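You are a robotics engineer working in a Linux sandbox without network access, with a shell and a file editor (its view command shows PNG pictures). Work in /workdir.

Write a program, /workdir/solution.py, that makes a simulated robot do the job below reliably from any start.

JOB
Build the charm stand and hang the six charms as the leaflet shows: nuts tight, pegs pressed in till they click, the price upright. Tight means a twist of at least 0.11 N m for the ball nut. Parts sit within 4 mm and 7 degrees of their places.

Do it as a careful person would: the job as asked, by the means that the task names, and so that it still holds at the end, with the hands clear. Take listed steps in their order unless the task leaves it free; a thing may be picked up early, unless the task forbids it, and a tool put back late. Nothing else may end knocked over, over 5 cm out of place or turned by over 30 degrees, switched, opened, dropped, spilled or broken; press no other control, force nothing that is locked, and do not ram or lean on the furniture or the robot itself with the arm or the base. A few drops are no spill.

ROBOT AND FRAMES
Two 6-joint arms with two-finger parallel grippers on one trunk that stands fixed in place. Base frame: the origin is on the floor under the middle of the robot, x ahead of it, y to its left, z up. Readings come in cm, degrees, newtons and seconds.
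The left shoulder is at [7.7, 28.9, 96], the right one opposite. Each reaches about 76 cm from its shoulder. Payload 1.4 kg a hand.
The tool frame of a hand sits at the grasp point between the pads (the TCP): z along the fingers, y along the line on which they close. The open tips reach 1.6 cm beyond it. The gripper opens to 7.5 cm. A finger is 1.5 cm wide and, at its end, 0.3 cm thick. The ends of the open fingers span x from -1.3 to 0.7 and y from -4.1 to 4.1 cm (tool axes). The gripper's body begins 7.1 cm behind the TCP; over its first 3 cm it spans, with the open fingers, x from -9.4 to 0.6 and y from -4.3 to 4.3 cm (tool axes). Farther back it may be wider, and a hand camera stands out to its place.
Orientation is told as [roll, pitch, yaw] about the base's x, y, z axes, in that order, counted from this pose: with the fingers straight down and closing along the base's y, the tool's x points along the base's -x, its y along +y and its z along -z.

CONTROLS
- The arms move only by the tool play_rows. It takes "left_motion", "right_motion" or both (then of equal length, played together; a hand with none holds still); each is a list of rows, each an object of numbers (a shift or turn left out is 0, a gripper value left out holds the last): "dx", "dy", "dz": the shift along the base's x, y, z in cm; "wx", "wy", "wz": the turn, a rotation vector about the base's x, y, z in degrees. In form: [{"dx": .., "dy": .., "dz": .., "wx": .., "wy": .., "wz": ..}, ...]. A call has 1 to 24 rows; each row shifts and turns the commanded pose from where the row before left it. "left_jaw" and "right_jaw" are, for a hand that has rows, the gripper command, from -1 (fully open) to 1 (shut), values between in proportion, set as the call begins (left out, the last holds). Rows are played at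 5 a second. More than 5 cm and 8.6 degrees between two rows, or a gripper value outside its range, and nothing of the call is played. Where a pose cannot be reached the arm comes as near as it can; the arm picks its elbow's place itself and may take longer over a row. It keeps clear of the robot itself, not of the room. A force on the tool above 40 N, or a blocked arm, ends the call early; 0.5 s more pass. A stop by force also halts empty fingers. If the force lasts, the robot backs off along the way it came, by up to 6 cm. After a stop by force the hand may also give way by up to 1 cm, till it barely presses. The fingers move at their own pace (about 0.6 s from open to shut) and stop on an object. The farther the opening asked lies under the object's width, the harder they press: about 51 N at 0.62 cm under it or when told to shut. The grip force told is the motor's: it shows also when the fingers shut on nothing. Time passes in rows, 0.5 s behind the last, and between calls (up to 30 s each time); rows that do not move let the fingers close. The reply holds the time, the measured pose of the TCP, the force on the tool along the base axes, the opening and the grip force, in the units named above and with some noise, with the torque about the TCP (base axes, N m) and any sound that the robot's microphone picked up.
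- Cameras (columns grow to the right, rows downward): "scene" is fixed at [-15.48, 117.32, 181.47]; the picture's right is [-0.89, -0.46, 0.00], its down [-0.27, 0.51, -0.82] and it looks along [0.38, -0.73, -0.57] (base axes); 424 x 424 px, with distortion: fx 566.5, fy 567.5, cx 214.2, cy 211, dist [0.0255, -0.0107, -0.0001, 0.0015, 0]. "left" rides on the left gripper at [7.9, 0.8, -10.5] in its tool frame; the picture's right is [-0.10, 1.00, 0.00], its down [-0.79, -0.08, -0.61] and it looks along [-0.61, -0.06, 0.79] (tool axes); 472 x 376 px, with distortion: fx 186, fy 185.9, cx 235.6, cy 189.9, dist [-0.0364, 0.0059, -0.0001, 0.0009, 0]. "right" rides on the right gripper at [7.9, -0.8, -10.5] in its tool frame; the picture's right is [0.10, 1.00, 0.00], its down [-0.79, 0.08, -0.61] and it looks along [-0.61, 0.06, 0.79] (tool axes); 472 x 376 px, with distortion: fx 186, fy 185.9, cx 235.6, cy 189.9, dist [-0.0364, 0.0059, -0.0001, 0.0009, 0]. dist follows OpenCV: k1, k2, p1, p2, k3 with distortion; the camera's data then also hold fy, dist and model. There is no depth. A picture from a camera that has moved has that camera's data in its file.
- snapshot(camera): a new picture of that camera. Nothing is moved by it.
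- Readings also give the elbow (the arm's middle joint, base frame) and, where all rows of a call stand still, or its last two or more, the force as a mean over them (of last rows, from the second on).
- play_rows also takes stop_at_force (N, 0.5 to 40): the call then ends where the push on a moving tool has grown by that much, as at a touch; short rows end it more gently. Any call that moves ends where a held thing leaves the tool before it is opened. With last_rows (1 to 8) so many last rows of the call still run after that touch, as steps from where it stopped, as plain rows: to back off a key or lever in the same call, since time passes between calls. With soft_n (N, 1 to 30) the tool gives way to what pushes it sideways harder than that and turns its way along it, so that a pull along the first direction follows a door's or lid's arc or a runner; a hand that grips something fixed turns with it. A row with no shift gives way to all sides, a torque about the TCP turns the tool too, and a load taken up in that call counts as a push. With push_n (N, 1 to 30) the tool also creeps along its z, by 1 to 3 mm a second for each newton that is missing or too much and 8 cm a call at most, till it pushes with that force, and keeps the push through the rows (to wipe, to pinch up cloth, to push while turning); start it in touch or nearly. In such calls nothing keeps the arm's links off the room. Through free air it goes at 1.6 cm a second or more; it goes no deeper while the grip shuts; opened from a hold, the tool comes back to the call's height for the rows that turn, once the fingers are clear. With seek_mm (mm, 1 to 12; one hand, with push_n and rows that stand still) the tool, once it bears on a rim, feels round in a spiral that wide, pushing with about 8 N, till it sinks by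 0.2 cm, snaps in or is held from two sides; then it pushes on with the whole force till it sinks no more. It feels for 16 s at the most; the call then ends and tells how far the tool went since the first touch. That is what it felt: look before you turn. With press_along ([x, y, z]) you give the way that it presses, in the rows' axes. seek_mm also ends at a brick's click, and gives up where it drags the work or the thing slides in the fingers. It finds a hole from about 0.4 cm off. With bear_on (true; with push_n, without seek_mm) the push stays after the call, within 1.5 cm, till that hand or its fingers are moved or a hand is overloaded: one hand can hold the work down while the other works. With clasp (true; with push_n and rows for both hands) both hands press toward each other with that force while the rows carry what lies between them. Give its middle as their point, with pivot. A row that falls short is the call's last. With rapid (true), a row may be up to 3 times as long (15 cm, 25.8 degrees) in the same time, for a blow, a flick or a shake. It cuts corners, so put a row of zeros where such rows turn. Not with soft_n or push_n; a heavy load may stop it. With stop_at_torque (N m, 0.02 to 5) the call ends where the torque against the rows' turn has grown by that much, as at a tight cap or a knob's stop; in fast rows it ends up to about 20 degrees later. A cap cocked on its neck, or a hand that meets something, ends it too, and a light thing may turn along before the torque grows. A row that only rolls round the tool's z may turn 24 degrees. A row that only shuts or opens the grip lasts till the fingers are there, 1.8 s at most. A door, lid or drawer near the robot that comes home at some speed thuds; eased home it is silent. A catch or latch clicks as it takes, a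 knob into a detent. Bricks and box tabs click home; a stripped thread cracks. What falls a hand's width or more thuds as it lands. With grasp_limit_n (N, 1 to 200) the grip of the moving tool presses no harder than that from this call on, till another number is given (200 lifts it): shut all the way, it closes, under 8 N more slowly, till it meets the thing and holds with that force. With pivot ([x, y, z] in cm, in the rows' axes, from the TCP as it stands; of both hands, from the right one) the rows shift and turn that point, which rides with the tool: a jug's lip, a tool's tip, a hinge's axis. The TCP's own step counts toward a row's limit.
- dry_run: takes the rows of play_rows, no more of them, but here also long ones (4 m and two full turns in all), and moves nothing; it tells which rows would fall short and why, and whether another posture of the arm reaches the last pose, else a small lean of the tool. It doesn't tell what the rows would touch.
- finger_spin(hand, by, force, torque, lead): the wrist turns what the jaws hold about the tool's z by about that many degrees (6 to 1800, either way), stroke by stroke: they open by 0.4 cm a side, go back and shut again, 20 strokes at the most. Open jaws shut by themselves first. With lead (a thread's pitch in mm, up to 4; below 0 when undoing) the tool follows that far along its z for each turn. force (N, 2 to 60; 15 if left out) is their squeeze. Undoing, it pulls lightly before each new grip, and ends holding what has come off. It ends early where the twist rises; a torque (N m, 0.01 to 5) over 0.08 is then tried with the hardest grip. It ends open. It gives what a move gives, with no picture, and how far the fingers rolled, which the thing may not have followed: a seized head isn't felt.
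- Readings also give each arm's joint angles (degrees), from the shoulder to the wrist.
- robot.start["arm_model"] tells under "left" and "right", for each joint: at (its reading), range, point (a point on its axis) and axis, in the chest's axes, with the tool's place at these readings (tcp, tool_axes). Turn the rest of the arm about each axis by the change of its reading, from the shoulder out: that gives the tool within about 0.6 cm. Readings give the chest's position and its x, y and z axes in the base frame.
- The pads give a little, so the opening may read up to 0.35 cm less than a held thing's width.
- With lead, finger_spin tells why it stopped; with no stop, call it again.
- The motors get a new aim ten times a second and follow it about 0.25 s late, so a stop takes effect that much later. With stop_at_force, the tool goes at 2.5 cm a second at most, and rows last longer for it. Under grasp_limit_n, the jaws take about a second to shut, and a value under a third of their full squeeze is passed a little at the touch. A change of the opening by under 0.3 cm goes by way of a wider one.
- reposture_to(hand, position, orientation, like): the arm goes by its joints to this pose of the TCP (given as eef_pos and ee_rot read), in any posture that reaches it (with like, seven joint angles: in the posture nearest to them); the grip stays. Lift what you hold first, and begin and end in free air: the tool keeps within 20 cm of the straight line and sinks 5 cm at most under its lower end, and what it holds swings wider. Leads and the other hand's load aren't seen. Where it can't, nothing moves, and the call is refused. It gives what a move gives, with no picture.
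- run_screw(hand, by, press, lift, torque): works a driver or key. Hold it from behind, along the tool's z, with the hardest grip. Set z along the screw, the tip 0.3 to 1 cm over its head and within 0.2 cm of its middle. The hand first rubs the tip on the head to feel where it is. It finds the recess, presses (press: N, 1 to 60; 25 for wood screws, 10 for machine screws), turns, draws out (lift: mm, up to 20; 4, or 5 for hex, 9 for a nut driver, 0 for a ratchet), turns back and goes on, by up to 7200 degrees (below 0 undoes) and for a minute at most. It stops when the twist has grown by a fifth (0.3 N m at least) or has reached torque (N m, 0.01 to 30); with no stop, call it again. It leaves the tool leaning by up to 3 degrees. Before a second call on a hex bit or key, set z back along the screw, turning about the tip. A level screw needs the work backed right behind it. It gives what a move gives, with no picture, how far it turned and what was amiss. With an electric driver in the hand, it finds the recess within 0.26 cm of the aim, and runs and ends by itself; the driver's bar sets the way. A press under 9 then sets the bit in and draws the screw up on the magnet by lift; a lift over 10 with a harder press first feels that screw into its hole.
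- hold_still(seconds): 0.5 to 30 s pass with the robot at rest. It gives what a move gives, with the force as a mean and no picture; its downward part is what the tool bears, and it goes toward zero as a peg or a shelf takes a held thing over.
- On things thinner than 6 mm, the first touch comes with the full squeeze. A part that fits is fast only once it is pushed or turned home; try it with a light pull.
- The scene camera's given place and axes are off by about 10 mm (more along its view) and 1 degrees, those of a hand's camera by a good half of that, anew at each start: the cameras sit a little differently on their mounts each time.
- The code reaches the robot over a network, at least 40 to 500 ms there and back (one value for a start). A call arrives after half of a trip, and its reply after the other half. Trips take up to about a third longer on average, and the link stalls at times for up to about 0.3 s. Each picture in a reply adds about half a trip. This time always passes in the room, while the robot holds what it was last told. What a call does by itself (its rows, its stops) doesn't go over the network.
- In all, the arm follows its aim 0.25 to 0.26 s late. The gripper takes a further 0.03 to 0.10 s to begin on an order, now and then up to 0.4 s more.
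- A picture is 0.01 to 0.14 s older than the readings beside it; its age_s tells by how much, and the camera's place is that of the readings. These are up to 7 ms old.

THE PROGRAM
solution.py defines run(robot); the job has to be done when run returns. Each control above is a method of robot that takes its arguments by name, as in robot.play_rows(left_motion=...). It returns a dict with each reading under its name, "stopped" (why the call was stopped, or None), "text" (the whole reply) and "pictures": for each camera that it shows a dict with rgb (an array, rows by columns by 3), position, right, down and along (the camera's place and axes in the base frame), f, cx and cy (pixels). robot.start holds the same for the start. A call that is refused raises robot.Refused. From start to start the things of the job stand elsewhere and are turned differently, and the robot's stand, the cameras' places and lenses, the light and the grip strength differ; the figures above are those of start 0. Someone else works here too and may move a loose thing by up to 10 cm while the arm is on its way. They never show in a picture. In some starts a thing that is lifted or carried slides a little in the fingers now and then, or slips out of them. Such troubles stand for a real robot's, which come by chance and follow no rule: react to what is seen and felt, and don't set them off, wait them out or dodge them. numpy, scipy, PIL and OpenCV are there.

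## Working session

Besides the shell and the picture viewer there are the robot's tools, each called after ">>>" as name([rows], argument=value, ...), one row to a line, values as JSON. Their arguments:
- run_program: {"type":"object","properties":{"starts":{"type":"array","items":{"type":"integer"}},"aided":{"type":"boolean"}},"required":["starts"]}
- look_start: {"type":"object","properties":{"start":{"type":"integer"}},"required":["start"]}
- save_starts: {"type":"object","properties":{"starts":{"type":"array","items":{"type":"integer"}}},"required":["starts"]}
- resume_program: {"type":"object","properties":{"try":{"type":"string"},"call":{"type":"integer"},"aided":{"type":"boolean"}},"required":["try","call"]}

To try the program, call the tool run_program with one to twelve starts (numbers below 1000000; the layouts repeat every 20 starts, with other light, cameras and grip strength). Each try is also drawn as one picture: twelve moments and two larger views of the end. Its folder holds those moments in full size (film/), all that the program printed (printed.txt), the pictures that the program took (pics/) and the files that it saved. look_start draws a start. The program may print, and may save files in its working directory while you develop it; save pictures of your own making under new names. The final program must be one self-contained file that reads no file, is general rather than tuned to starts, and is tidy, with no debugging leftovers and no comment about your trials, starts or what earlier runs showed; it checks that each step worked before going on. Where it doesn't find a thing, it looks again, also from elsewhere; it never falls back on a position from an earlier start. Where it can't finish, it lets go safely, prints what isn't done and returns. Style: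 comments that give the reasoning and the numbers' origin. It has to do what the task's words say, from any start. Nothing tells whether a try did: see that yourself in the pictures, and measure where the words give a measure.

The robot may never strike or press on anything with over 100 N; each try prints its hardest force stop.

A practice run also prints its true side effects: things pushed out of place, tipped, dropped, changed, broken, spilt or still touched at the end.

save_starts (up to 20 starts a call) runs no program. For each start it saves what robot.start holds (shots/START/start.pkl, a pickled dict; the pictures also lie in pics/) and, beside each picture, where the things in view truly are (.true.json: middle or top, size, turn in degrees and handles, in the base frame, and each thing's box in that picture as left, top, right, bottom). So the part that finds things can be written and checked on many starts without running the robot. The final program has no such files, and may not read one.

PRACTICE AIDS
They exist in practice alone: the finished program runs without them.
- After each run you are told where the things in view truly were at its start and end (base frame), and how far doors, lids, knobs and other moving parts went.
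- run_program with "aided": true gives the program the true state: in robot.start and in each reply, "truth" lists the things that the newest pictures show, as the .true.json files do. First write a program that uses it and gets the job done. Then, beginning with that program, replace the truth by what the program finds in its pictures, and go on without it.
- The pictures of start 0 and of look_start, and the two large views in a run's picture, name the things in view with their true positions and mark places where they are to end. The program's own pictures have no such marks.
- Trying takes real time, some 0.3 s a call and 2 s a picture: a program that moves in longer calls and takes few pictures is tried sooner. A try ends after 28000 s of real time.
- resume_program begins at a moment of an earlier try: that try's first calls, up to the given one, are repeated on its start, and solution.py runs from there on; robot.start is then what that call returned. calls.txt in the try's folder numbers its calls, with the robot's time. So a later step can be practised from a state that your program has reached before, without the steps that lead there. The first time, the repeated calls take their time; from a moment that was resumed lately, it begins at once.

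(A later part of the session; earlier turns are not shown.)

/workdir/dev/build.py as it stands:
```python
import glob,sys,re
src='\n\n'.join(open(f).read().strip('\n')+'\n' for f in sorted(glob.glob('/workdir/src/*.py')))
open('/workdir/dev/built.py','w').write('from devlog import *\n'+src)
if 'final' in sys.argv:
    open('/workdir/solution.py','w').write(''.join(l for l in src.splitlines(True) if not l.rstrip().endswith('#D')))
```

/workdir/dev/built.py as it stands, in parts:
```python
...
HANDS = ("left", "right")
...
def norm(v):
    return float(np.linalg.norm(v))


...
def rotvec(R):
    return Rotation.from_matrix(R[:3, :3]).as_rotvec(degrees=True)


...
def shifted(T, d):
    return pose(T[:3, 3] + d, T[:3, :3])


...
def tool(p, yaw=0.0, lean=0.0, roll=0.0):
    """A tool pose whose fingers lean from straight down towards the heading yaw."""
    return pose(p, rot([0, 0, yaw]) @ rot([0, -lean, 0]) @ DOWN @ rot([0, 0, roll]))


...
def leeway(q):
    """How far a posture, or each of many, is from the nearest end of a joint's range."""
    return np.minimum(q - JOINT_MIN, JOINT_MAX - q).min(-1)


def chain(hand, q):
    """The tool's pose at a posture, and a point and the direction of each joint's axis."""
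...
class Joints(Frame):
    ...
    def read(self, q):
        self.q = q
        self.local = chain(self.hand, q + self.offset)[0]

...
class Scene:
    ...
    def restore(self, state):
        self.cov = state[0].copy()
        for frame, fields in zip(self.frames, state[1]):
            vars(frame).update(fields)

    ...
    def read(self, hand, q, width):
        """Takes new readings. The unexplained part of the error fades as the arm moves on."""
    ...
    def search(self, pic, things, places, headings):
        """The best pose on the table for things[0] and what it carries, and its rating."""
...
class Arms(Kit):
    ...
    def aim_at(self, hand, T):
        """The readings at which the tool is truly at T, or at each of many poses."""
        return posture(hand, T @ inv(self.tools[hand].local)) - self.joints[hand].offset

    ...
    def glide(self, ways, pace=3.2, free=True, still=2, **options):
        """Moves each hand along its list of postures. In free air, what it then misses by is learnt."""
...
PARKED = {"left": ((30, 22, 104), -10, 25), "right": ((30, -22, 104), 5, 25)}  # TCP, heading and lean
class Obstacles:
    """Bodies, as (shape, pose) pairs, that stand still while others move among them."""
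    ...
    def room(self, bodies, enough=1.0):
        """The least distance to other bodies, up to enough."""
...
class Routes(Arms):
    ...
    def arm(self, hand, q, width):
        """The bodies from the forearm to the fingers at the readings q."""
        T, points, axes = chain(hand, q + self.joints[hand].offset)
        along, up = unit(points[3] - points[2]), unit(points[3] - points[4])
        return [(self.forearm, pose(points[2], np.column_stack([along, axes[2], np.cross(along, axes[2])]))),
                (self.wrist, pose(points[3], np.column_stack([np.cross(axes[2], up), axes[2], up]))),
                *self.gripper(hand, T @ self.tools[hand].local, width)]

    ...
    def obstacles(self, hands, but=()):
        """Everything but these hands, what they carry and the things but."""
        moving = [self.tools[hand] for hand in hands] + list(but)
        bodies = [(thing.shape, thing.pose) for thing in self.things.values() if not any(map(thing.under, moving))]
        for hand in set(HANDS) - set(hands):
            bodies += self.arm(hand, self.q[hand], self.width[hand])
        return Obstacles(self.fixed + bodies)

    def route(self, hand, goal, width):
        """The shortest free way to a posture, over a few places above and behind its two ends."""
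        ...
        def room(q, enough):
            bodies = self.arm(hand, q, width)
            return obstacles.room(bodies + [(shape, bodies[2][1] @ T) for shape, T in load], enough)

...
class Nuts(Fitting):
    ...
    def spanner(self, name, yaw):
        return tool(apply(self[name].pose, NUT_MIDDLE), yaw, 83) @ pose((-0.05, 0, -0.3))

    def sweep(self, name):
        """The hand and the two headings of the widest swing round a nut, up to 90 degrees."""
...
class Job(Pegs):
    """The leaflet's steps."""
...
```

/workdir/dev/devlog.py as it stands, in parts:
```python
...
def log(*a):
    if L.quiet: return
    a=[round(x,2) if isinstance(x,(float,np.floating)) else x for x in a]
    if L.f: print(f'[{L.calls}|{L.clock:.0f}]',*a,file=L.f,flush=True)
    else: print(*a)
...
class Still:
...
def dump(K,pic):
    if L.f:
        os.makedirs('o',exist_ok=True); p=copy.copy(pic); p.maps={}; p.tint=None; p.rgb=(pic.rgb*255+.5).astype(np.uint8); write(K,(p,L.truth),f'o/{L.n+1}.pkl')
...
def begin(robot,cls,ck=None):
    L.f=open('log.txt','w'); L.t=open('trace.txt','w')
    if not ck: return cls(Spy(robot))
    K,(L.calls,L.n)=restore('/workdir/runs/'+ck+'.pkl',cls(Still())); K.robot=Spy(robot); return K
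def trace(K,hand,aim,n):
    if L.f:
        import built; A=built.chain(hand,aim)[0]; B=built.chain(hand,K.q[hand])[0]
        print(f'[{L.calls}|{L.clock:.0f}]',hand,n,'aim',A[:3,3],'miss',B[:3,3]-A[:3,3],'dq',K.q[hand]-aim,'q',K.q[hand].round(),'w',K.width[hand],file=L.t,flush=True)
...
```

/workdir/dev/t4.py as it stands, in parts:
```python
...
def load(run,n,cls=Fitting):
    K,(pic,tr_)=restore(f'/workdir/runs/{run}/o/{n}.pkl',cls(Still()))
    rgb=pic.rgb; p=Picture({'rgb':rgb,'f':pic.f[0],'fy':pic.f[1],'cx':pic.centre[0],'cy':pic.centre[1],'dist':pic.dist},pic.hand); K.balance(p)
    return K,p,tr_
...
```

```bash
cd /workdir/runs && awk -F'[[|]' '$2>=545 && $2<=566' 030_start7/log.txt | grep -v "^ " | cut -c1-250; awk -F'[[|]' '$2>=549 && $2<=560' 030_start7/trace.txt | cut -c1-170; cat /workdir/dev/ov.py
```

```text
[545|883] LOOK 123 right nut1:0.67/15 house:0.59/17
[545|883]   pulled [ 0.05  0.02 -0.27] [ 0.05  0.03 -0.27] 0.02 [(65.0, 12.9, 82.9, -118.0, 0), (53.1, -12.8, 82.9, -115.0, 1)]
[545|883] PECK nut 1 0 [ True] [-0.01  0.01 -0.  ] [ 0.05  0.02 -0.27] [(53.2, -12.7, 92.5, -75.0, 1), (65.0, 12.9, 91.8, -37.0, 0)]
[550|889] LOOK 124 left house:0.56/9
[551|889] LOOK 125 right house:0.53/17
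[551|889] PLACED nut 1 [-0.01  0.02  0.62] [-0.15 -0.04 -0.01] [(53.0, -12.7, 92.4, -75.0, 1), (65.0, 12.9, 91.8, -37.0, 0)] [(57.0, 1.0, 74.9, -115.0, 0)]
[551|889] DONE nut 1 started 122 s
[551|889] CHECKPOINT nut_1_started call 551
[551|889] STEP nut 1 tight
[554|899]    surprise plinth 7.82 12.0 11.6
[554|899] LOOK 126 right rail:0.00/49 nut1:0.00/23 kitrack:0.45/60 header:0.40/15
[557|907] STROKE nut 1 0 0.0 False 0.0 [-0.02, 0.0, 0.02] 0.62 [(55.3, -8.5, 92.4, -74.0, 0), (66.9, 17.3, 91.8, -36.0, 0)] [(59.1, 5.2, 74.9, -114.0, 0)]
[561|911] LOOK 127 right peg0:0.19/21 rail:0.13/53 nut1:0.00/26 kitrack:0.46/57 header:0.35/17
[564|919] STROKE nut 1 0 0.0 False 0.0 [-0.02, 0.0, 0.03] 0.62 [(55.3, -8.5, 92.4, -74.0, 0), (66.9, 17.3, 91.8, -36.0, 0)] [(59.1, 5.2, 74.9, -114.0, 0)]
[549|889] left 5 aim [ 49.81 -12.03  98.45] miss [ 0.02 -0.   -0.07] dq [-0.07 -0.    0.22 -0.3  -0.25 -0.1 ] q [45. 37. 70. 17. 94.  2.] w 4.42
[552|894] left 14 aim [ 31.71  19.84 105.09] miss [ 0.04 -0.03  0.25] dq [ 0.15  0.24 -0.73  0.49  0.27  0.23] q [ 23. -16. 105.  60.  95.   7.] w 4.42
[553|899] right 15 aim [ 53.46 -12.92  94.05] miss [ 2.07  0.25 -4.21] dq [ 0.49  8.91 -3.28 -5.62  1.84 -0.4 ] q [  4.  38. 111. -42.  31. -13.] w 4.58
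[555|901] right 4 aim [ 53.74 -13.55  91.73] miss [ 1.41  0.84 -4.82] dq [ 1.18  9.29 -3.8  -3.73  1.67 -0.08] q [  4.  42. 111. -44.  30. -13.] w 4.58
[556|903] right 6 aim [ 53.74 -13.57  91.74] miss [ 1.64  0.85 -4.48] dq [ 1.2   9.21 -3.94 -4.57  1.78 -0.08] q [  4.  42. 111. -45.  30. -13.] w 4.58
"""ov.py run cols scale n[:x0,y0,x1,y1] ... -> v/a.png"""
import sys,cv2,numpy as np,glob
run,cols,sc=sys.argv[1],int(sys.argv[2]),float(sys.argv[3]); ims=[]; crop=None
for a in sys.argv[4:]:
    n,*c=a.split(':'); r=run
    if '/' in n: r,n=n.split('/')
    im=cv2.imread(f'/workdir/runs/{r}/o/{n}.jpg')
    if c: crop=list(map(int,c[0].split(','))) if c[0] else None
    if crop: im=im[crop[1]:crop[3],crop[0]:crop[2]]
    im=cv2.resize(im,None,fx=sc,fy=sc,interpolation=cv2.INTER_AREA if sc<1 else cv2.INTER_CUBIC); cv2.putText(im,n,(4,16),0,.55,(0,255,255),2); ims.append(im)
H=max(i.shape[0] for i in ims); W=max(i.shape[1] for i in ims); ims=[np.pad(i,((0,H-i.shape[0]),(0,W-i.shape[1]),(0,0))) for i in ims]
ims+=[0*ims[0]]*(-len(ims)%cols); cv2.imwrite('/workdir/v/a.png',np.vstack([np.hstack(ims[i:i+cols]) for i in range(0,len(ims),cols)]))
```

```bash
cd /workdir && python3 dev/ov.py 030_start2 2 0.75 237 238 239 240
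```

```text
(no output)
```

View /workdir/v/a.png

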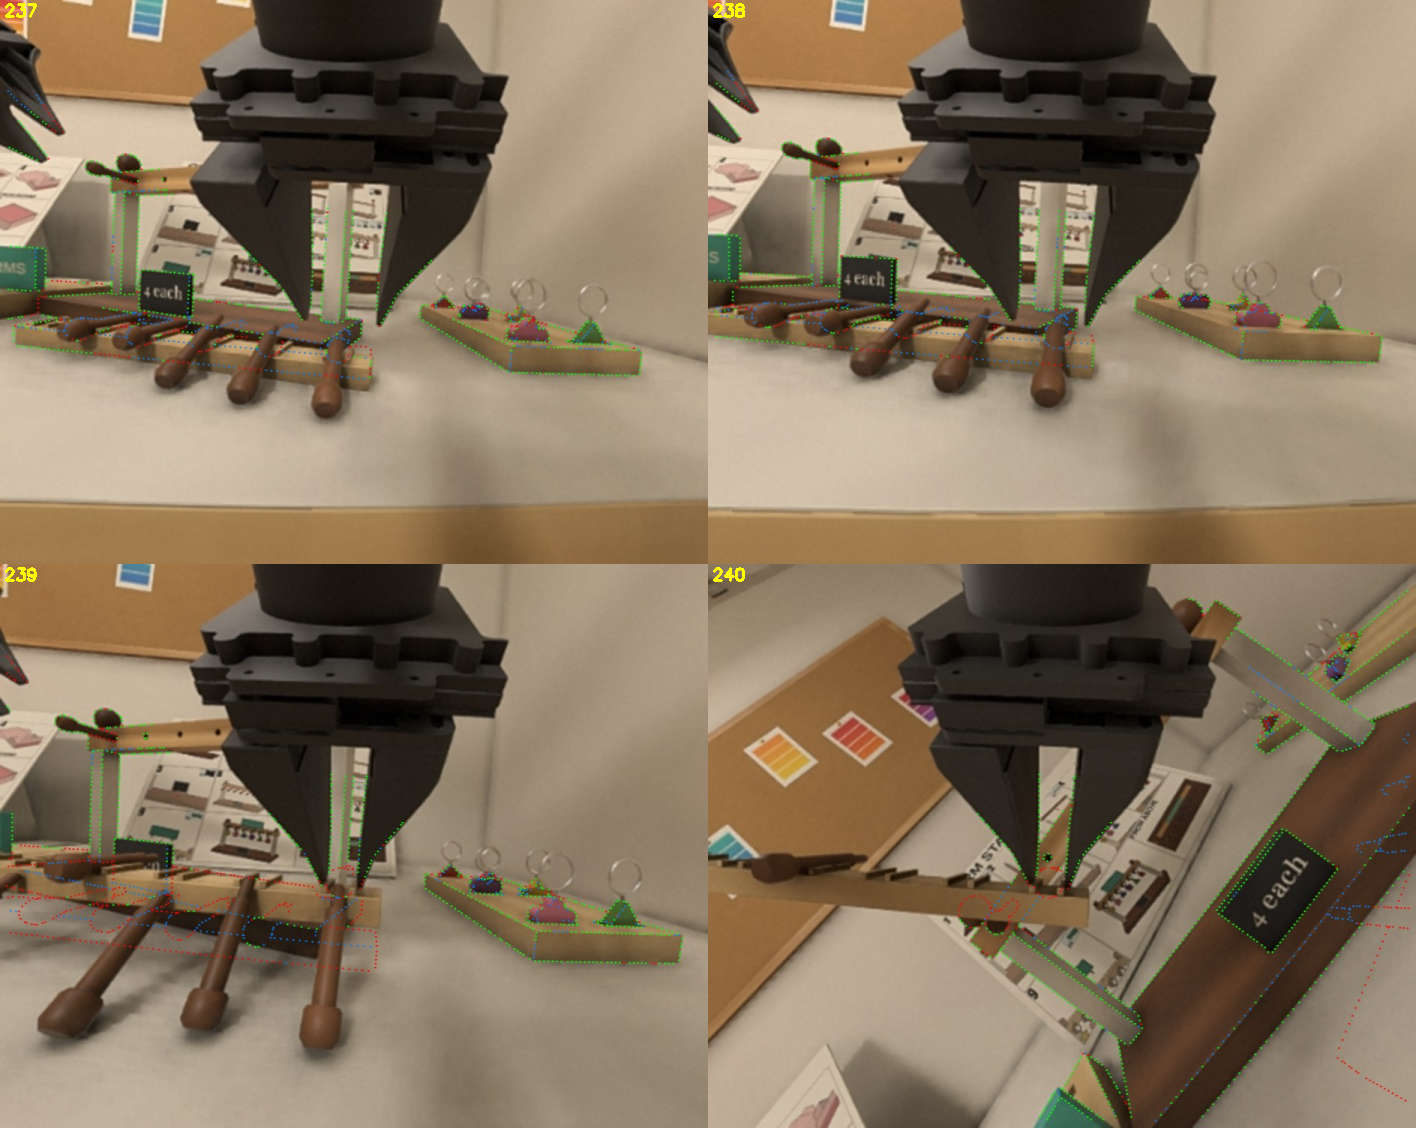

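```bash
cd /workdir/runs && grep -E "PECK (price|header|peg|post)" 030_start2/log.txt | cut -c1-200; grep -E "PECK rail" 030_start2/log.txt | cut -c1-150 | sed -n '1,4p;18,30p'; grep -E "ring|PLAN" 030_start2/log.txt | grep -v peg | cut -c1-150
```

```text
[30|40] PECK post 0 0 [False] [-0. -0.  0.] [0.13 0.03 0.08] [(61.6, 9.4, 84.5, -91.0, 0), (66.0, 20.5, 83.5, -90.0, 0)]
[35|44] PECK post 0 1 [False] [-0.11 -0.    0.06] [-0.04 -0.06  0.06] [(61.4, 9.4, 84.4, -90.0, 0), (66.0, 20.5, 83.5, -90.0, 0)]
[40|48] PECK post 0 2 [False] [-0.11 -0.    0.06] [-0.03 -0.03  0.04] [(61.5, 9.4, 84.4, -90.0, 0), (66.0, 20.5, 83.5, -90.0, 0)]
[46|53] PECK post 0 3 [False] [-0.14  0.01  0.07] [-0.06 -0.06  0.08] [(61.4, 9.2, 84.5, -92.0, 1), (66.0, 20.5, 83.5, -90.0, 0)]
[52|57] PECK post 0 4 [False] [0.03 0.03 0.04] [ 0.05 -0.05  0.05] [(61.5, 9.5, 84.4, -90.0, 1), (66.0, 20.5, 83.5, -90.0, 0)]
[57|61] PECK post 0 5 [ True] [-0.04  0.06  0.05] [-0.04  0.02 -0.62] [(61.4, 9.6, 83.7, -90.0, 1), (66.0, 20.5, 83.5, -90.0, 0)]
[98|125] PECK post 1 0 [ True] [ 0.01 -0.   -0.  ] [-0.02 -0.05 -0.68] [(61.4, 9.5, 82.9, -90.0, 0), (61.4, -18.9, 83.7, 90.0, 1)]
[1007|1533] PECK price 0 [False  True] [ 0.  0.  0. -0.  0.  0.] [ 0.01 -0.03 -0.29 -0.04 -0.01 -0.33] [(52.4, 2.1, 78.1, -112.0, 0)]
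[1012|1537] PECK price 1 [False False] [-0.04  0.    0.01 -0.04  0.    0.01] [-0.01  0.   -0.08 -0.08  0.03 -0.15] [(52.4, 2.1, 78.3, -112.0, 0)]
[1020|1544] PECK price 2 [False False] [ 0.1  -0.05 -0.06  0.1  -0.05 -0.06] [ 0.24 -0.11  0.04  0.14 -0.07 -0.04] [(52.6, 2.1, 78.4, -112.0, 1)]
[1025|1548] PECK price 3 [False False] [-0.09  0.02 -0.02 -0.09  0.02 -0.02] [-0.08 -0.04 -0.02 -0.12 -0.02 -0.03] [(52.2, 2.2, 78.3, -112.0, 0)]
[1031|1554] PECK price 4 [False False] [ 0.06 -0.   -0.05  0.06 -0.   -0.05] [ 0.08 -0.02 -0.05 -0.01  0.02 -0.11] [(52.4, 2.2, 78.1, -112.0, 0)]
[1044|1566] PECK price 5 [False False] [ 0.2  -0.11 -0.12  0.19 -0.1  -0.12] [ 0.16 -0.1   0.    0.08 -0.07 -0.04] [(52.6, 2.1, 78.2, -112.0, 1)]
[1053|1574] PECK price 6 [False False] [-0.12  0.07 -0.01 -0.12  0.06 -0.01] [-0.02  0.04 -0.   -0.09  0.06 -0.05] [(52.4, 2.2, 78.3, -112.0, 0)]
[1058|1578] PECK price 7 [False False] [ 0.22 -0.11 -0.12  0.2  -0.11 -0.13] [ 0.32 -0.17 -0.    0.26 -0.15 -0.03] [(52.7, 2.0, 78.2, -112.0, 1)]
[1063|1581] PECK price 8 [ True  True] [ 0.   -0.11 -0.07 -0.01 -0.11 -0.07] [-0.07 -0.02 -0.53 -0.1  -0.01 -0.53] [(52.4, 2.1, 77.7, -112.0, 0)]
[1101|1627] PECK peg 0 0 [False] [-0.01 -0.01  0.01] [-0.06 -0.04 -0.7 ] [(57.9, 0.0, 89.5, -111.0, 89), (57.6, 12.5, 88.8, -111.0, 88)]
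[1114|1641] PECK peg 0 1 [ True] [-0.08 -0.09  0.03] [ 0.58 -0.23 -0.15] [(58.1, 0.0, 89.5, -111.0, 89), (59.2, 11.9, 89.5, -110.0, 89)]
[1675|2410] PECK header 0 [False False] [ 0.  0. -0. -0.  0. -0.] [-0.03  0.13 -0.17  0.04  0.11  0.08] [(58.1, 0.3, 94.1, -112.0, 1)]
[1683|2417] PECK header 1 [False False] [ 0.04  0.2  -0.12  0.04  0.2  -0.09] [-0.01  0.12 -0.24 -0.05  0.14  0.02] [(58.1, 0.2, 94.0, -113.0, 1)]
[1688|2420] PECK header 2 [ True  True] [ 0.03  0.1  -0.13  0.03  0.09 -0.09] [-0.02 -0.02 -0.84  0.03 -0.03 -0.53] [(58.1, 0.2, 93.0, -112.0, 2)]
[149|200] PECK rail 0 [False False] [-0.02  0.03 -0.   -0.03  0.02  0.  ] [ 0.02 -0.08  0.13  0.05  0.22 -0.02] [(61.5, -4.5, 92.8, -91.0, 90)]
[163|213] PECK rail 1 [False False] [-0.01  0.06 -0.01 -0.02  0.05 -0.01] [-0.02 -0.06  0.13  0.    0.23 -0.01] [(61.4, -4.5, 92.8, -91.0, 91)]
[177|226] PECK rail 2 [False False] [ 0.02  0.03 -0.01  0.01  0.   -0.01] [-0.01 -0.07  0.15  0.02  0.23 -0.01] [(61.4, -4.5, 92.8, -91.0, 90)]
[191|239] PECK rail 3 [False False] [ 0.02  0.06 -0.01 -0.    0.02 -0.01] [ 0.09 -0.17  0.14 -0.14  0.13 -0.  ] [(61.5, -4.6, 93.0, -91.0, 90)]
[387|418] PECK rail 17 [False False] [ 0.02  0.12 -0.02 -0.01  0.04 -0.02] [ 0.09 -0.12  0.18 -0.08  0.21  0.01] [(61.5, -4.5, 92.9, -91.0, 91)]
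[401|431] PECK rail 18 [False False] [-0.01  0.11 -0.02 -0.03  0.04 -0.02] [ 0.06 -0.1   0.19 -0.1   0.23  0.01] [(61.5, -4.5, 92.8, -91.0, 91)]
[415|444] PECK rail 19 [False False] [ 0.03  0.12 -0.03 -0.01  0.04 -0.02] [ 0.05 -0.12  0.19 -0.1   0.22  0.01] [(61.4, -4.4, 92.8, -91.0, 91)]
[448|486] PECK rail 0 [ True  True] [ 0.01  0.01 -0.    0.01 -0.    0.  ] [-0.15 -0.25 -0.33  0.08  0.19 -0.89] [(61.5, -4.5, 92.0, -90.0, 88)]
[9|14] PLAN post 0 left [-0.17  0.    7.2 ] [ 0.87  0.   -0.5 ] False
[64|69] PLAN post 1 left [-0.79  0.   11.85] [ 0.98  0.   -0.17] [56.58 -6.58 89.54]
[72|80] PLAN post 1 left [-0.79 -0.01 11.6 ] [ 0.99  0.   -0.16] [54.33 -6.32 99.32]
[105|133] PLAN rail right [0.   3.42 2.2 ] [ 0. -0. -1.] [33.85 -3.53 89.24]
[116|153] PLAN rail right [-0.01  3.28  2.03] [ 0.    0.02 -1.  ] [33.42 -9.23 88.98]
[455|495] PLAN nut 1 left [-0.75  0.    2.12] [ 0.77  0.   -0.64] False
[761|1074] PLAN nut 0 right [-0.42  0.    2.33] [ 0.5   0.   -0.87] False
[987|1508] PLAN price left [-0.37  0.    3.63] [ 0.77  0.   -0.64] False
[1549|2234] PLAN butterfly right [-0.51  0.    0.32] [ 0.77  0.   -0.64] False
[1566|2263]   ring [-0.61  0.07 -0.21]
[1571|2268]   ring [ 1.28 -0.43  0.16]
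[1575|2272]   ring [-0.09  0.01 -0.06]
[1582|2279] PLAN tree right [-0.45  0.    0.41] [ 0.64  0.   -0.77] False
[1598|2304]   ring [-0.61  0.19  0.01]
[1601|2306]   ring [ 1.17 -0.39 -0.06]
[1604|2309]   ring [-0.    0.1  -0.08]
[1610|2315] PLAN house right [-0.51  0.    0.32] [ 0.77  0.   -0.64] False
[1626|2339]   ring [-0.55  0.33 -0.01]
[1629|2341]   ring [ 1.35 -0.42 -0.04]
[1632|2344]   ring [ 0.01  0.03 -0.03]
[1639|2351] PLAN header left [ 0.   -0.02  3.73] [ 0.   -0.34 -0.94] [50.2   5.28 90.68]
[1650|2370] PLAN header left [-0.   -0.45  3.6 ] [ 0.   -0.34 -0.94] [40.98  5.67 89.79]
```

```bash
cd /workdir/runs && grep -A8 FAILED 030_start1/log.txt | head -24 | cut -c1-160; tail -12 030_start1/trace.txt | cut -c1-150; cat ../dev/fake.py ../dev/t2.py ../dev/t4.py
```

```text
[51|91] FAILED install ('post 1',) no free way 
  File "/workdir/dev/built.py", line 2007, in install
    self.hover(name, seat)
    ~~~~~~~~~~^^^^^^^^^^^^
  File "/workdir/dev/built.py", line 1945, in hover
    self.travel(hand, self.tool_for(name, seat, 1.8))
    ~~~~~~~~~~~^^^^^^^^^^^^^^^^^^^^^^^^^^^^^^^^^^^^^^
  File "/workdir/dev/built.py", line 1379, in travel
    way = self.route(hand, goal, max(self.width[hand], opening or 0))
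[33|59] left 0 aim [56.55 10.17 85.04] miss [ 0.06 -0.03 -0.02] dq [ 0.    0.12  0.06 -0.43 -0.01 -0.07] q [ 27.  36. 109. -22. 111.  15.] w 1.72
[36|62] left 3 aim [56.35 10.09 83.94] miss [0.09 0.05 0.09] dq [-0.27 -0.12  0.07 -0.19 -0.6  -0.01] q [ 27.  37. 110. -27. 112.  15.] w 1.72
[40|70] left 5 aim [52.94 10.2  86.  ] miss [-0.07  0.06 -0.4 ] dq [-0.23  0.37  0.18 -0.18 -0.63  0.15] q [ 29.  30. 118. -26. 113.  16.] w 3.71
[43|77] left 15 aim [ 30.5   21.12 104.08] miss [-0.12  0.09  0.04] dq [-0.05 -0.42  0.23  0.03 -0.04 -0.39] q [ 20. -17. 107.  63.  92.   7.] w 3.71
[44|81] right 14 aim [51.48 18.37 90.37] miss [-0.32  0.17 -0.24] dq [ 0.22 -0.35  0.79  0.17 -0.53  0.49] q [ 59.  65.  55. -11. 148.  16.] w 3.78
[46|84] right 3 aim [52.88 18.37 88.77] miss [-0.04 -0.13 -0.22] dq [-0.    0.17 -0.19  0.7   0.22 -0.02] q [ 57.  70.  49.  -9. 148.  15.] w 3.78
[48|87] right 3 aim [54.32 18.17 87.32] miss [-0.06  0.05 -0.25] dq [ 0.06  0.35 -0.39  0.46 -0.01  0.15] q [ 56.  74.  46. -10. 146.  15.] w 3.78
[50|91] right 4 aim [54.3  18.26 90.59] miss [-0.    0.   -0.03] dq [ 0.   -0.16  0.59 -0.73  0.01  0.17] q [ 56.  70.  45.  -6. 146.  15.] w 1.72
[54|98] left 5 aim [ 29.59  21.38 108.12] miss [-0.04 -0.   -0.12] dq [0.06 0.14 0.1  0.11 0.08 0.18] q [ 20. -16.  97.  72.  92.   8.] w 5.69
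[56|101] right 4 aim [52.35 18.34 93.14] miss [ 0.06 -0.   -0.39] dq [-0.07  0.33  0.11 -0.28 -0.17  0.12] q [ 58.  65.  50.  -6. 147.  16.] w 1.72
[58|104] left 3 aim [ 30.58  20.85 104.16] miss [-0.8   0.37  2.29] dq [-0.42  0.22 -5.78  6.2  -0.43 -0.02] q [ 20. -16. 100.  69.  92.   8.] w 5.69
[61|107] left 2 aim [ 30.56  20.82 104.18] miss [-0.64  0.36  2.34] dq [-0.45  0.11 -5.67  5.71 -0.31 -0.02] q [ 20. -16. 100.  69.  92.   7.] w 5.69
"""An offline stand-in with true poses, for the planner."""
import sys; sys.path.insert(0,'/workdir/dev')
import subprocess; subprocess.run([sys.executable,'/workdir/dev/build.py'])
from built import *
import pickle,json,time
exec(open('/workdir/dev/off.py').read().split("np.set_printoptions(precision=2,suppress=True,linewidth=170)")[1])
class FakeRobot:
    class Refused(Exception): pass
    def __init__(s,st): s.start=pickle.load(open(f'/workdir/shots/{st}/start.pkl','rb'))
    def reposture_to(s,**k): raise s.Refused()
def world(cls,st):
    K=cls(FakeRobot(st)); t=tr(st); TP=truth_poses(t)
    for n,T in TP.items():
        K.put(n,None,T,np.zeros(6))
        for part,p in RACKS.get(n,{}).items(): K.put(part,K[n],pose(p),np.zeros(6))
    for n in CHARMS:
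        c=[x for x in t if x['name']==n+' charm'][0]['centre']; p=apply(inv(K['charm rack'].pose),c); K.put(n,K['charm rack'],pose([p[0],p[1],RING_HEIGHT[n]]),np.zeros(6))
    return K
def describe(T):
    z=T[:3,2]; yaw=math.degrees(math.atan2(z[1],z[0])); lean=math.degrees(math.acos(-z[2])); r=rotvec(inv(tool([0,0,0],yaw,lean))@T)[2]
    return f'y{yaw:.0f} l{lean:.0f} r{r:.0f}'
"""Planner over layouts: t2.py STARTS (env ONLY=prefixes)"""
from fake import *
z=np.zeros(6)
def plan(K,n,seat,**lim):
    B=K.end_holds(n,seat,**lim); A=K.holds(n,K[n].pose,LIFT); goal=K.goal(seat)
    s=f'picks L{sum(h.hand=="left" for h in A):3d} R{sum(h.hand=="right" for h in A):3d} places L{sum(h.hand=="left" for h in B):3d} R{sum(h.hand=="right" for h in B):3d} '
    try:
        a,taken,place=K.chain_of(n,A,B); s+=f'{a.hand} c{a.cost:.1f} w{a.grip.width} {describe(K[n].pose@a.turn@a.grip.pose)}'
        if taken is None: b=cheapest([a],B)[1]; s+=f' -> c{b.cost:.1f} {describe(goal@b.turn@b.grip.pose)}'
        elif isinstance(taken,Hold): s+=f' RELAY {place[:2,3]}'
        else: s+=f' at {a.grip.pose[:3,3].round(1)} HAND w{taken.width} {taken.pose[:3,3].round(1)} {describe(goal@taken.pose)} '+('DOUBLE' if not any(b.hand!=a.hand for b in B) else '')
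    except Failed as e: s+='FAILED'
    return s
for st in map(int,sys.argv[1:]):
    K=world(Job,st); P=K['plinth']; K.spots=apply(K['rail'].pose,np.outer(np.arange(-14,15,4),Y))
    if st==5: P.local=P.local@pose(R=rot([0,0,180]))
    K.fixed.append((bare_box((0,-17,0),(3,17,25)),P.pose@pose(6.5*X,rot(15*Y))))
    if st==4: del K.fixed[1]
    for what,step,*args in K.steps():
        t=time.time(); do=not os.environ.get('ONLY') or what.startswith(tuple(os.environ['ONLY'].split(','))); f=step.__name__; s=''
        n,seat=('header',args[0]) if f=='crown' else (f'peg {int(what[-1])-1}',args[0]) if f=='press_peg' else (args[0],args[-1])
        if f=='tighten':
            if do: s=str(soft(K.sweep,n))
        else:
            if do and f=='press_peg': L.quiet=True; c,m,h=K.peg_plan(seat); L.quiet=False; s=f'{c:.1f} {m} {h}'; n=m or n
            elif do: s=plan(K,n,seat,**{'start_nut':dict(lift=THREAD),'hang':dict(slack=1.2),'crown':dict(lift=1.,slack=.4)}.get(f,{}))
            K.put(n,K[seat.base],shifted(seat.local,-DROP*Z*(f=='hang')),z); K.homes[n]=seat.local
        if do: print(f'{st:2d} {what:14s}',s,f'{time.time()-t:.0f}s',flush=True)
from fake import *
L.quiet=True
def load(run,n,cls=Fitting):
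    K,(pic,tr_)=restore(f'/workdir/runs/{run}/o/{n}.pkl',cls(Still()))
    rgb=pic.rgb; p=Picture({'rgb':rgb,'f':pic.f[0],'fy':pic.f[1],'cx':pic.centre[0],'cy':pic.centre[1],'dist':pic.dist},pic.hand); K.balance(p)
    return K,p,tr_
if __name__=='__main__':
    run=sys.argv[1]; ns=list(map(int,sys.argv[2:]))
    K0,p0,_=load(run,ns[0]); h=p0.hand
    for n in ns:
        K,p,t=load(run,n)
        A=copy.deepcopy(K0); A.read(h,K.q[h],K.width[h]); A.cov*=0.0; A.cov+=1e-8*np.eye(len(A.cov))
        A.surprise=lambda th:np.zeros((6,6))
        A.doubt(A.joints[h],[.5,.5,.5,2,2,2])
        for th in A.things.values():
            if th.under(A.tools[h]): A.doubt(th,[.2,.2,.2,2,2,2])
        o=A.joints[h].offset.copy(); A.fit(p,list(A.things.values())); A.fit(p,list(A.things.values()))
        print(n,'doff',A.joints[h].offset-o,'cmd-read',K.command[h]-K.q[h],'q',K.q[h].round(),'agree',round(A['plinth'].agreement,2),[x['centre'] for x in t if 'plinth' in x['name']])
```

```bash
cd /workdir/runs/030_start2 && ls | head -40 | tr '\n' ' '; sed -n '1137,1147p' calls.txt | cut -c1-300; du -sh . pics o; cd ../030_start7;  sed -n '552,555p' calls.txt | cut -c1-300
```

```text
calls.txt ck_butterfly.pkl ck_header.pkl ck_house.pkl ck_left_post.pkl ck_nut_0_started.pkl ck_nut_0_tight.pkl ck_nut_1_started.pkl ck_nut_1_tight.pkl ck_peg_1.pkl ck_price.pkl ck_rail.pkl ck_right_post.pkl ck_survey.pkl ck_tree.pkl film film.png log.txt o pics printed.txt solution.py trace.txt 1137 1677.2 s snapshot
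1138 1682.0 s play_rows
1139 1682.8 s reposture_to
1140 1683.7 s play_rows
1141 1684.9 s play_rows
1142 1685.7 s play_rows
1143 1686.9 s play_rows
1144 1688.8 s play_rows
1145 1688.9 s snapshot
1146 1693.7 s play_rows
1147 1693.8 s snapshot
467M	.
552 894.0 s play_rows
553 898.6 s play_rows
554 898.8 s snapshot
555 900.9 s play_rows
```

```bash
cd /workdir/dev && cat > t10.py <<'EOF'
from fake import *
L.quiet=True
K,_=restore('/workdir/runs/030_start7/ck_nut_1_started.pkl',Job(Still()))
hand,first,last=K.sweep('nut 1'); print(hand,first,last)
K.q['left']=K.aim_at('left',tool(*PARKED['left'])); K.read('left',K.q['left'],4.4)
goal=K.aim_at(hand,shifted(K.spanner('nut 1',first),2.5*Z)); way=K.route(hand,goal,4.6)
ob=K.obstacles([hand]); a=K.q[hand]
for b in way:
    for s in np.linspace(0,1,12):
        q=a+(b-a)*s; B=K.arm(hand,q,4.6); print(q.round(),B[2][1][:3,3],[round(ob.room([x],6),1) for x in B])
    a=b
EOF
python3 t10.py; cd ..; python3 dev/ov.py 030_start7 2 0.6 125 126
```

```text
right 67.5 -22.5
[  2.  12. 116.   7.  82.  -7.] [ 51.14 -24.64  92.69] [6, 6, 6, 6, 6]
[  2.  12. 116.   6.  79.  -7.] [ 51.3  -24.14  93.22] [6, 6, 6, 6, 6]
[  1.  11. 116.   5.  76.  -8.] [ 51.43 -23.66  93.79] [6, 6, 6, 6, 6]
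[  1.  11. 116.   5.  73.  -8.] [ 51.54 -23.18  94.37] [6, 6, 6, 6, 6]
[  1.  10. 116.   4.  71.  -9.] [ 51.61 -22.71  94.98] [6, 6, 6, 6, 6]
[  0.  10. 116.   3.  68.  -9.] [ 51.66 -22.26  95.61] [6, 6, 6, 6, 6]
[ -0.  10. 116.   2.  65. -10.] [ 51.67 -21.81  96.26] [6, 6, 6, 6, 6]
[ -0.   9. 116.   2.  62. -10.] [ 51.65 -21.39  96.92] [6, 6, 6, 6, 6]
[ -1.   9. 116.   1.  60. -11.] [ 51.6  -20.97  97.6 ] [6, 6, 6, 6, 6]
[ -1.   8. 116.   0.  57. -11.] [ 51.52 -20.57  98.29] [6, 6, 6, 6, 6]
[ -1.   8. 116.  -1.  54. -12.] [ 51.4  -20.19  98.98] [6, 6, 6, 6, 6]
[ -2.   8. 116.  -1.  51. -12.] [ 51.25 -19.82  99.69] [6, 6, 6, 6, 6]
[ -2.   8. 116.  -1.  51. -12.] [ 51.25 -19.82  99.69] [6, 6, 6, 6, 6]
[ -1.  10. 116.  -4.  49. -12.] [ 51.79 -18.95  99.38] [6, 6, 6, 6, 6]
[ -1.  11. 116.  -8.  47. -13.] [ 52.26 -18.07  99.04] [6, 6, 6, 6, 6]
[ -0.  13. 116. -11.  45. -13.] [ 52.66 -17.21  98.69] [6, 6, 6, np.float64(5.3), 6]
[  0.  15. 116. -14.  43. -13.] [ 52.99 -16.35  98.32] [6, 6, 6, np.float64(4.6), np.float64(5.9)]
[  1.  17. 116. -17.  41. -13.] [ 53.24 -15.5   97.93] [6, 6, 6, np.float64(3.9), np.float64(5.1)]
[  1.  19. 115. -20.  39. -13.] [ 53.43 -14.67  97.51] [6, 6, 6, np.float64(3.2), np.float64(4.6)]
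[  2.  21. 115. -24.  37. -13.] [ 53.54 -13.85  97.07] [6, 6, 6, np.float64(2.5), np.float64(2.8)]
[  2.  23. 115. -27.  35. -13.] [ 53.59 -13.05  96.61] [6, 6, 6, np.float64(1.9), np.float64(2.4)]
[  3.  25. 115. -30.  33. -13.] [ 53.56 -12.27  96.12] [6, 6, np.float64(5.9), np.float64(1.5), np.float64(2.0)]
[  3.  27. 115. -33.  31. -13.] [ 53.47 -11.51  95.61] [6, 6, np.float64(5.2), np.float64(1.2), np.float64(1.6)]
[  4.  29. 115. -36.  29. -13.] [ 53.31 -10.77  95.07] [6, 6, np.float64(4.4), np.float64(1.2), np.float64(1.2)]
```

View /workdir/v/a.png

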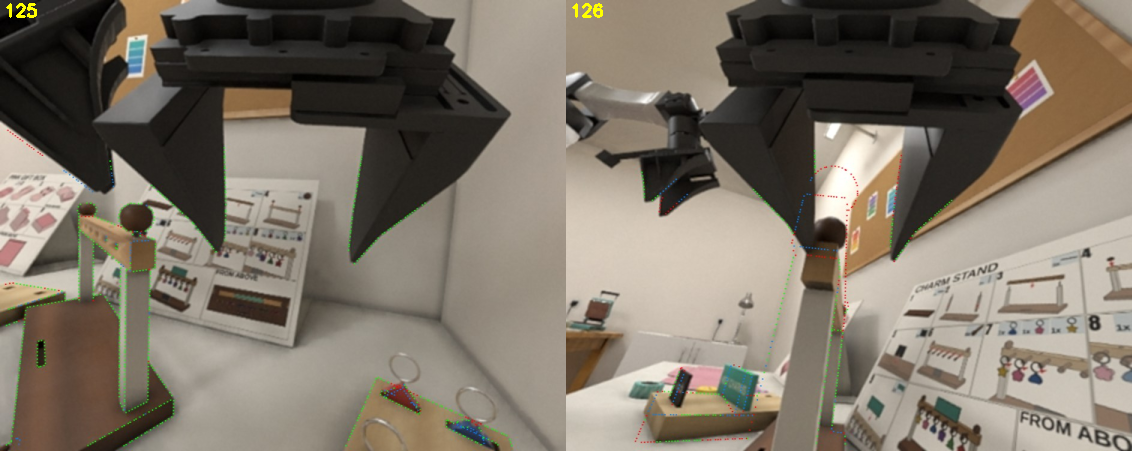

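```bash
cd /workdir/runs && cat > ../dev/miss.py <<'EOF'
import sys,re,numpy as np
for run in sys.argv[1:]:
    prev={'left':0,'right':0}
    for l in open(f'/workdir/runs/{run}/trace.txt'):
        h=l.split()[1]; m=np.linalg.norm([float(x) for x in re.search(r'miss \[(.*?)\]',l)[1].split()])
        if (m>1.2)!=(prev[h]>1.2): print(run,l.strip()[:150])
        prev[h]=m
EOF
python3 ../dev/miss.py 030_start7 030_start2 030_start13 030_start1| head -50; awk -F'[[|]' '$2>=500 && $2<=552' 030_start7/trace.txt | grep right | cut -c1-150
```

```text
030_start7 [60|98] right 22 aim [ 64.31 -29.94  90.72] miss [-0.91  0.39 -0.77] dq [ 0.22 -0.38  1.74  0.95 -0.07 -0.05] q [ -9.  56.  50.  45.  45. -46.] w 7.49
030_start7 [77|123] right 18 aim [35.23 -6.81 80.14] miss [ 0.04 -0.01 -0.14] dq [ 0.02  0.28 -0.09 -0.09  0.17 -0.03] q [ 44.  40.  93.  50.  89. -55.] w 3.81
030_start7 [497|824] right 22 aim [36.03 20.63 77.82] miss [-3.92 -8.23  0.87] dq [ -0.01 -20.55  37.71 -17.16  -1.6   -0.44] q [ 67.  44.  98.   7. 126.  42.] w
030_start7 [754|1136] left 14 aim [ 31.49  20.   104.96] miss [0.3  0.01 1.27] dq [-0.38 -0.8  -1.58  0.04 -0.24 -0.24] q [ 23. -18. 104.  60.  94.   7.] w 5.89
030_start7 [759|1145] left 15 aim [53.88  1.58 83.45] miss [-0.06  0.17 -0.21] dq [-0.06  0.11  0.    0.37  0.16 -0.2 ] q [ 32.  39. 103. -18.  97.   3.] w 5.89
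030_start7 [1210|1579] left 16 aim [ 31.44  19.91 104.9 ] miss [ 0.4  -0.2   1.25] dq [-0.01 -0.1  -2.17  0.33 -0.12 -0.08] q [ 23. -17. 104.  60.  95.   7.] w 5
030_start2 [1144|1689] right 4 aim [50.02  8.42 90.5 ] miss [-0.49 -1.29 -2.16] dq [-0.19  0.51  1.4   2.    1.26 -0.12] q [ 46.  36. 109. -28. 121.  72.] w 1.99
030_start2 [1162|1717] right 4 aim [41.07 -8.38 78.82] miss [-0.06 -0.04 -0.02] dq [ 0.02 -0.   -0.15  0.56  0.08  0.29] q [ 43.  30. 126. -11. 128.  32.] w 5.4
030_start1 [58|104] left 3 aim [ 30.58  20.85 104.16] miss [-0.8   0.37  2.29] dq [-0.42  0.22 -5.78  6.2  -0.43 -0.02] q [ 20. -16. 100.  69.  92.   8.] w 5.69
[501|827] right 12 aim [39.21 21.67 75.91] miss [-7.03 -9.28  2.84] dq [  2.88 -28.58  49.21 -18.56   1.11   2.23] q [ 67.  44.  98.   7. 127.  43.] w
[502|828] right 12 aim [39.21 21.67 75.9 ] miss [-7.03 -9.28  2.85] dq [  2.9  -28.53  49.06 -18.36   1.2    2.32] q [ 67.  44.  98.   7. 127.  43.] w
[503|829] right 12 aim [39.21 21.67 75.89] miss [-7.03 -9.27  2.87] dq [  2.91 -28.52  49.   -18.31   1.2    2.33] q [ 67.  44.  98.   7. 127.  43.] w
[510|838] right 5 aim [30.64 12.03 81.84] miss [ 1.44  0.34 -3.46] dq [-1.63  5.82 -1.03 -5.73 -0.97 -1.81] q [ 67.  44.  97.   7. 127.  42.] w 1.98
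[515|845] right 17 aim [ 29.53 -23.03 103.87] miss [ 1.64  0.85 -4.48] dq [  0.73   2.83   8.1  -10.42   0.15   0.38] q [ 18. -12. 112.  59.  95.  15.
[530|871] right 8 aim [ 49.18 -27.31  96.89] miss [ 1.02  0.78 -5.41] dq [ 1.55  7.08  3.59 -8.82  1.75  0.93] q [  2.  12. 116.   7.  82.  -7.] w 7.4
```

```bash
cd /workdir/dev && awk -F'[[|]' '$2>=495 && $2<=504' ../runs/030_start7/log.txt | grep -E "LOOK|PLAN" | cut -c1-120; cat > t10.py <<'EOF'
from t4 import *
import re
for run,n in (('030_start7',int(sys.argv[1])),):
    K,p,t=load(run,n,Job)
    for h in HANDS:
        T,P,A=chain(h,K.q[h]); print(h,K.q[h].round(),T[:3,3],'pts',P[2:5].round().tolist())
    A=K.arm('left',K.q['left'],K.width['left']); B=K.arm('right',K.q['right'],K.width['right'])
    for a in A: print([round(float(Obstacles([a]).room([b],20)),1) for b in B])
EOF
n=$(awk -F'[[|]' '$2>=497 && $2<=504' ../runs/030_start7/log.txt | grep LOOK | head -1 | awk '{print $3}'); python3 t10.py $n; ls ../runs/030_start7/film | tr '\n' ' '; grep -n "" ../runs/030_start7/calls.txt | sed -n '495,499p'
```

```text
[495|814] PLAN nut 1 right [-0.75  0.    2.12] [ 0.77  0.   -0.64] False
[498|824] LOOK 107 right peg2:0.41/17 peg3:0.14/7
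[500|826] LOOK 108 right peg1:0.50/14 peg2:0.47/17 peg3:0.00/6
left [ 23. -17. 106.  60.  95.   7.] [ 31.28  19.98 105.11] pts [[1.0, 32.0, 121.0], [23.0, 23.0, 128.0], [26.0, 21.0, 122.0]]
right [ 67.  44.  98.   7. 126.  42.] [32.13 12.4  78.68] pts [[14.0, -11.0, 115.0], [22.0, 7.0, 100.0], [23.0, 11.0, 93.0]]
[19.3, 15.6, 20.0, 20.0, 20.0]
[11.1, 7.6, 17.2, 20.0, 20.0]
[8.6, 6.0, 8.4, 14.6, 15.6]
[12.9, 5.6, 9.2, 11.2, 12.7]
[8.5, 4.2, 8.0, 11.2, 12.7]
00_0s.png 01_56s.png 02_103s.png 03_171s.png 04_264s.png 05_408s.png 06_565s.png 07_741s.png 08_919s.png 09_1132s.png 10_1392s.png 11_1584s.png 495:495 814.3 s play_rows
496:496 819.2 s play_rows
497:497 824.5 s play_rows
498:498 824.7 s snapshot
499:499 825.8 s play_rows
```

```bash
cd /workdir && cat > solution.py <<'EOF'
import sys; sys.path.insert(0,'/workdir/dev')
from built import *
def rows(K,hand,way):
    out=[];A=chain(hand,K.command[hand])[0]
    for q in way:
        B=chain(hand,q)[0]; s=np.concatenate([B[:3,3]-A[:3,3],rotvec(B[:3,:3]@A[:3,:3].T)]); out.append(dict(zip(("dx","dy","dz","wx","wy","wz"),s.tolist()))); A=B
    return out
@guarded
def run(robot):
    K=begin(robot,Job); rng=np.random.default_rng(1); data=[]
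    K.glide({h:[K.aim_at(h,tool(*PARKED[h]))] for h in HANDS})
    n=0
    for L_ in [tool((30,22,104),-10,25),tool((50,4,96),-50,60),tool((50,2,98),-40,80,60)]:
        K.glide({'left':[K.aim_at('left',L_)]})
        A=K.arm('left',K.q['left'],7.5); OA=[Obstacles([a]) for a in A]; O=Obstacles(A); k=0
        while k<22:
            T=tool(L_[:3,3]+rng.normal(size=3)*[8,8,10]+[0,-3,-4],rng.uniform(-10,80),rng.uniform(20,90),rng.uniform(-80,80)); q=K.aim_at('right',T)
            if leeway(q)<5 or O.room(K.arm('right',q,7.5),3)>0: continue
            q0=K.q['right']; S=np.linspace(0,1,60); r=np.array([O.room(K.arm('right',q0+(q-q0)*s,7.5),12) for s in S])
            i0=max(np.argmax(r<9),1); i1=np.argmax(r<-1) or 59
            way=[q0+(q-q0)*s for s in np.r_[np.linspace(0,S[i0],5)[1:],np.linspace(S[i0],S[i1],21)[1:]]]
            t=robot.dry_run(right_motion=rows(K,'right',way))['text']; k+=1
            data.append((K.q['left'].copy(),way,t))
            if k<3: log(t[:700])
    pickle.dump(data,open('dry.pkl','wb'))
EOF
(sleep 20; top -b -n 3 -d 10 | grep -E "^%Cpu|python|Mem" > /tmp/top.txt) & 
```

```text
(no output)
```

>>> run_program(starts=[2])

```text
start 2: the program ran to its end; ended at 22 s after 72 calls; force stops 0; side effects: none; picture: runs/031_start2/film.png
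truly, at the start (base frame, cm): stand plinth middle [59.2, -4.7, 74.9], turned -90.0 degrees; stand post middle [66.0, 27.4, 83.5], turned -90.0 degrees; stand post middle [66.0, 20.4, 83.5], turned -90.0 degrees; peg rail middle [37.0, -8.1, 75.2], turned -89.0 degrees; star charm middle [56.8, -34.4, 77.8], turned -90.0 degrees; flower charm middle [47.8, -28.8, 77.9], turned -90.0 degrees; cloud charm middle [65.8, -34.4, 77.5], turned -90.0 degrees; butterfly charm middle [56.8, -28.8, 77.8], turned -90.0 degrees; tree charm middle [47.8, -34.4, 77.8], turned -90.0 degrees; house charm middle [65.8, -28.8, 77.8], turned -90.0 degrees; header sign middle [57.5, 24.0, 77.9], turned -90.0 degrees; price board middle [49.5, 24.0, 77.7], turned -90.0 degrees; ball nut middle [39.2, 21.5, 75.2], turned -31.0 degrees; ball nut middle [39.4, 12.0, 75.2], turned -87.0 degrees; charm peg middle [48.5, 6.8, 75.8], turned -92.0 degrees; charm peg middle [48.3, 2.7, 75.8], turned -92.0 degrees
truly, at the end (base frame, cm): stand plinth middle [59.2, -4.7, 74.9], turned -90.0 degrees; stand post middle [66.0, 27.4, 83.5], turned -90.0 degrees; stand post middle [66.0, 20.4, 83.5], turned -90.0 degrees; peg rail middle [37.0, -8.1, 75.2], turned -89.0 degrees; star charm middle [56.8, -34.4, 77.8], turned -90.0 degrees; flower charm middle [47.8, -28.8, 77.9], turned -90.0 degrees; cloud charm middle [65.8, -34.4, 77.5], turned -90.0 degrees; butterfly charm middle [56.8, -28.8, 77.8], turned -90.0 degrees; tree charm middle [47.8, -34.4, 77.8], turned -90.0 degrees; house charm middle [65.8, -28.8, 77.8], turned -90.0 degrees; header sign middle [57.5, 24.0, 77.9], turned -90.0 degrees; price board middle [49.5, 24.0, 77.7], turned -90.0 degrees; ball nut middle [39.2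, 21.5, 75.2], turned -31.0 degrees; ball nut middle [39.4, 12.0, 75.2], turned -87.0 degrees; charm peg middle [48.5, 6.8, 75.8], turned -92.0 degrees; charm peg middle [48.3, 2.7, 75.8], turned -92.0 degrees
```

```bash
cd /workdir && cat /tmp/top.txt | head -12; cut -c1-600 runs/031_start2/log.txt | head -30
```

```text
%Cpu(s):  0.0 us,  0.0 sy,  0.0 ni,100.0 id,  0.0 wa,  0.0 hi,  0.0 si,  0.0 st 
MiB Mem :   3984.7 total,   3495.7 free,    370.1 used,    354.4 buff/cache     
MiB Swap:      0.0 total,      0.0 free,      0.0 used.   3614.6 avail Mem 
  439 root      20   0   44836  29688   5592 S   0.0   0.7   1:20.63 python3.13
%Cpu(s):  0.1 us,  0.2 sy,  0.0 ni, 99.7 id,  0.0 wa,  0.0 hi,  0.0 si,  0.0 st 
MiB Mem :   3984.7 total,   3538.5 free,    370.7 used,    310.8 buff/cache     
MiB Swap:      0.0 total,      0.0 free,      0.0 used.   3614.1 avail Mem 
  439 root      20   0   44836  29688   5592 S   0.3   0.7   1:20.66 python3.13
%Cpu(s):  0.1 us,  0.2 sy,  0.0 ni, 99.6 id,  0.0 wa,  0.0 hi,  0.0 si,  0.0 st 
MiB Mem :   3984.7 total,   3538.5 free,    370.7 used,    310.8 buff/cache     
MiB Swap:      0.0 total,      0.0 free,      0.0 used.   3614.1 avail Mem 
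  439 root      20   0   44836  29688   5592 S   0.4   0.7   1:20.70 python3.13
[4|6] right hand would fall short: row 24 (row 24: the arm would meet the other arm; short by 0.4 cm and 0.0 degrees; no clear posture reaches the last pose from here; it does with the tool turned by [10.0, 9.0, 7.0] degrees about the base axes)
[4|6] right hand would fall short: row 23, 24 (row 23: the arm would meet the other arm; short by 1.2 cm and 1.0 degrees; no clear posture reaches the last pose from here; it does with the tool turned by [-2.0, 12.0, 9.0] degrees about the base axes)
[5|12] every row is in reach
[5|12] every row is in reach
[6|19] every row is in reach
[6|19] every row is in reach
```

```bash
cd /workdir/dev && cat > t10.py <<'EOF'
from fake import *
import re
K=Job(Still())
for ql,way,t in pickle.load(open('/workdir/runs/031_start2/dry.pkl','rb')):
    m=re.search(r'\(row (\d+): ([^;]*);',t)
    if m:
        q=way[int(m[1])-1]; A=K.arm('left',ql,7.5); B=K.arm('right',q,7.5)
        R=np.array([[Obstacles([a]).room([b],12) for b in B] for a in A]); i,j=np.unravel_index(R.argmin(),R.shape)
        print(m[1],m[2][:40],round(R.min(),1),i,j,q.round(),end=' | ')
    else: print('ok',end=' | ')
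EOF
python3 t10.py
```

```text
24 the arm would meet the other arm -1.1 4 2 [ 65.  35.  59.  63. 107.  22.] | 23 the arm would meet the other arm -0.9 4 1 [54. 37. 75. 17. 98. 54.] | ok | 24 the arm would meet the other arm -1.1 1 1 [ 61.  35.  50.  52. 124. -13.] | 24 the arm would meet the other arm -1.0 2 2 [ 67.  32.  81.   6. 125.  11.] | ok | 19 the arm would meet the other arm -0.1 2 1 [ 66.  30.  78.  47. 110. -10.] | ok | ok | ok | ok | 23 the arm would meet the other arm -0.9 4 1 [ 59.  46.  78.  35.  86. -66.] | 21 the arm would meet the other arm -0.2 4 1 [ 54.  34.  74.  46. 114.  10.] | ok | 24 the arm would meet the other arm -1.0 4 1 [55. 37. 83. -3. 77. 24.] | 23 the arm would meet the other arm -0.3 4 1 [ 57.  36.  77.  -2. 113.   0.] | 18 the arm would meet the other arm 0.0 4 1 [ 60.  30.  75.  59. 121.  67.] | ok | ok | 23 the arm would meet the other arm -1.2 4 2 [ 62.  33.  57.  41. 134.  18.] | ok | 17 the arm would meet the other arm 0.6 2 1 [ 60.  28.  82.  36. 112.   9.] | ok | ok | ok | 22 the arm would meet the other arm -0.0 1 3 [33. 25. 70. 25. 73. 25.] | ok | ok | ok | ok | 23 the arm would meet the other arm -0.3 1 1 [ 51.  33.  51.  70. 111. -29.] | 23 the arm would meet the other arm 0.0 2 4 [ 50.   8.  99.  19.  79. -65.] | ok | ok | 24 the arm would meet the other arm -1.0 4 2 [ 39.  34.  80.  27. 118.  71.] | ok | ok | ok | ok | ok | ok | 22 the arm would meet the other arm -0.5 3 2 [32. 56. 57. 30. 91. 71.] | ok | ok | ok | ok | 21 the arm would meet the other arm -0.8 3 2 [ 35.  37.  81.  15. 117. -14.] | ok | ok | ok | ok | ok | ok | ok | ok | ok | 24 the arm would meet the other arm -1.2 2 3 [ 38.   7. 103.  25.  76.  34.] | ok | ok | ok | ok | ok | ok | 23 the arm would meet the other arm -0.8 4 3 [ 40.  26. 122. -34. 116.  59.]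 | ok | ok | 
```

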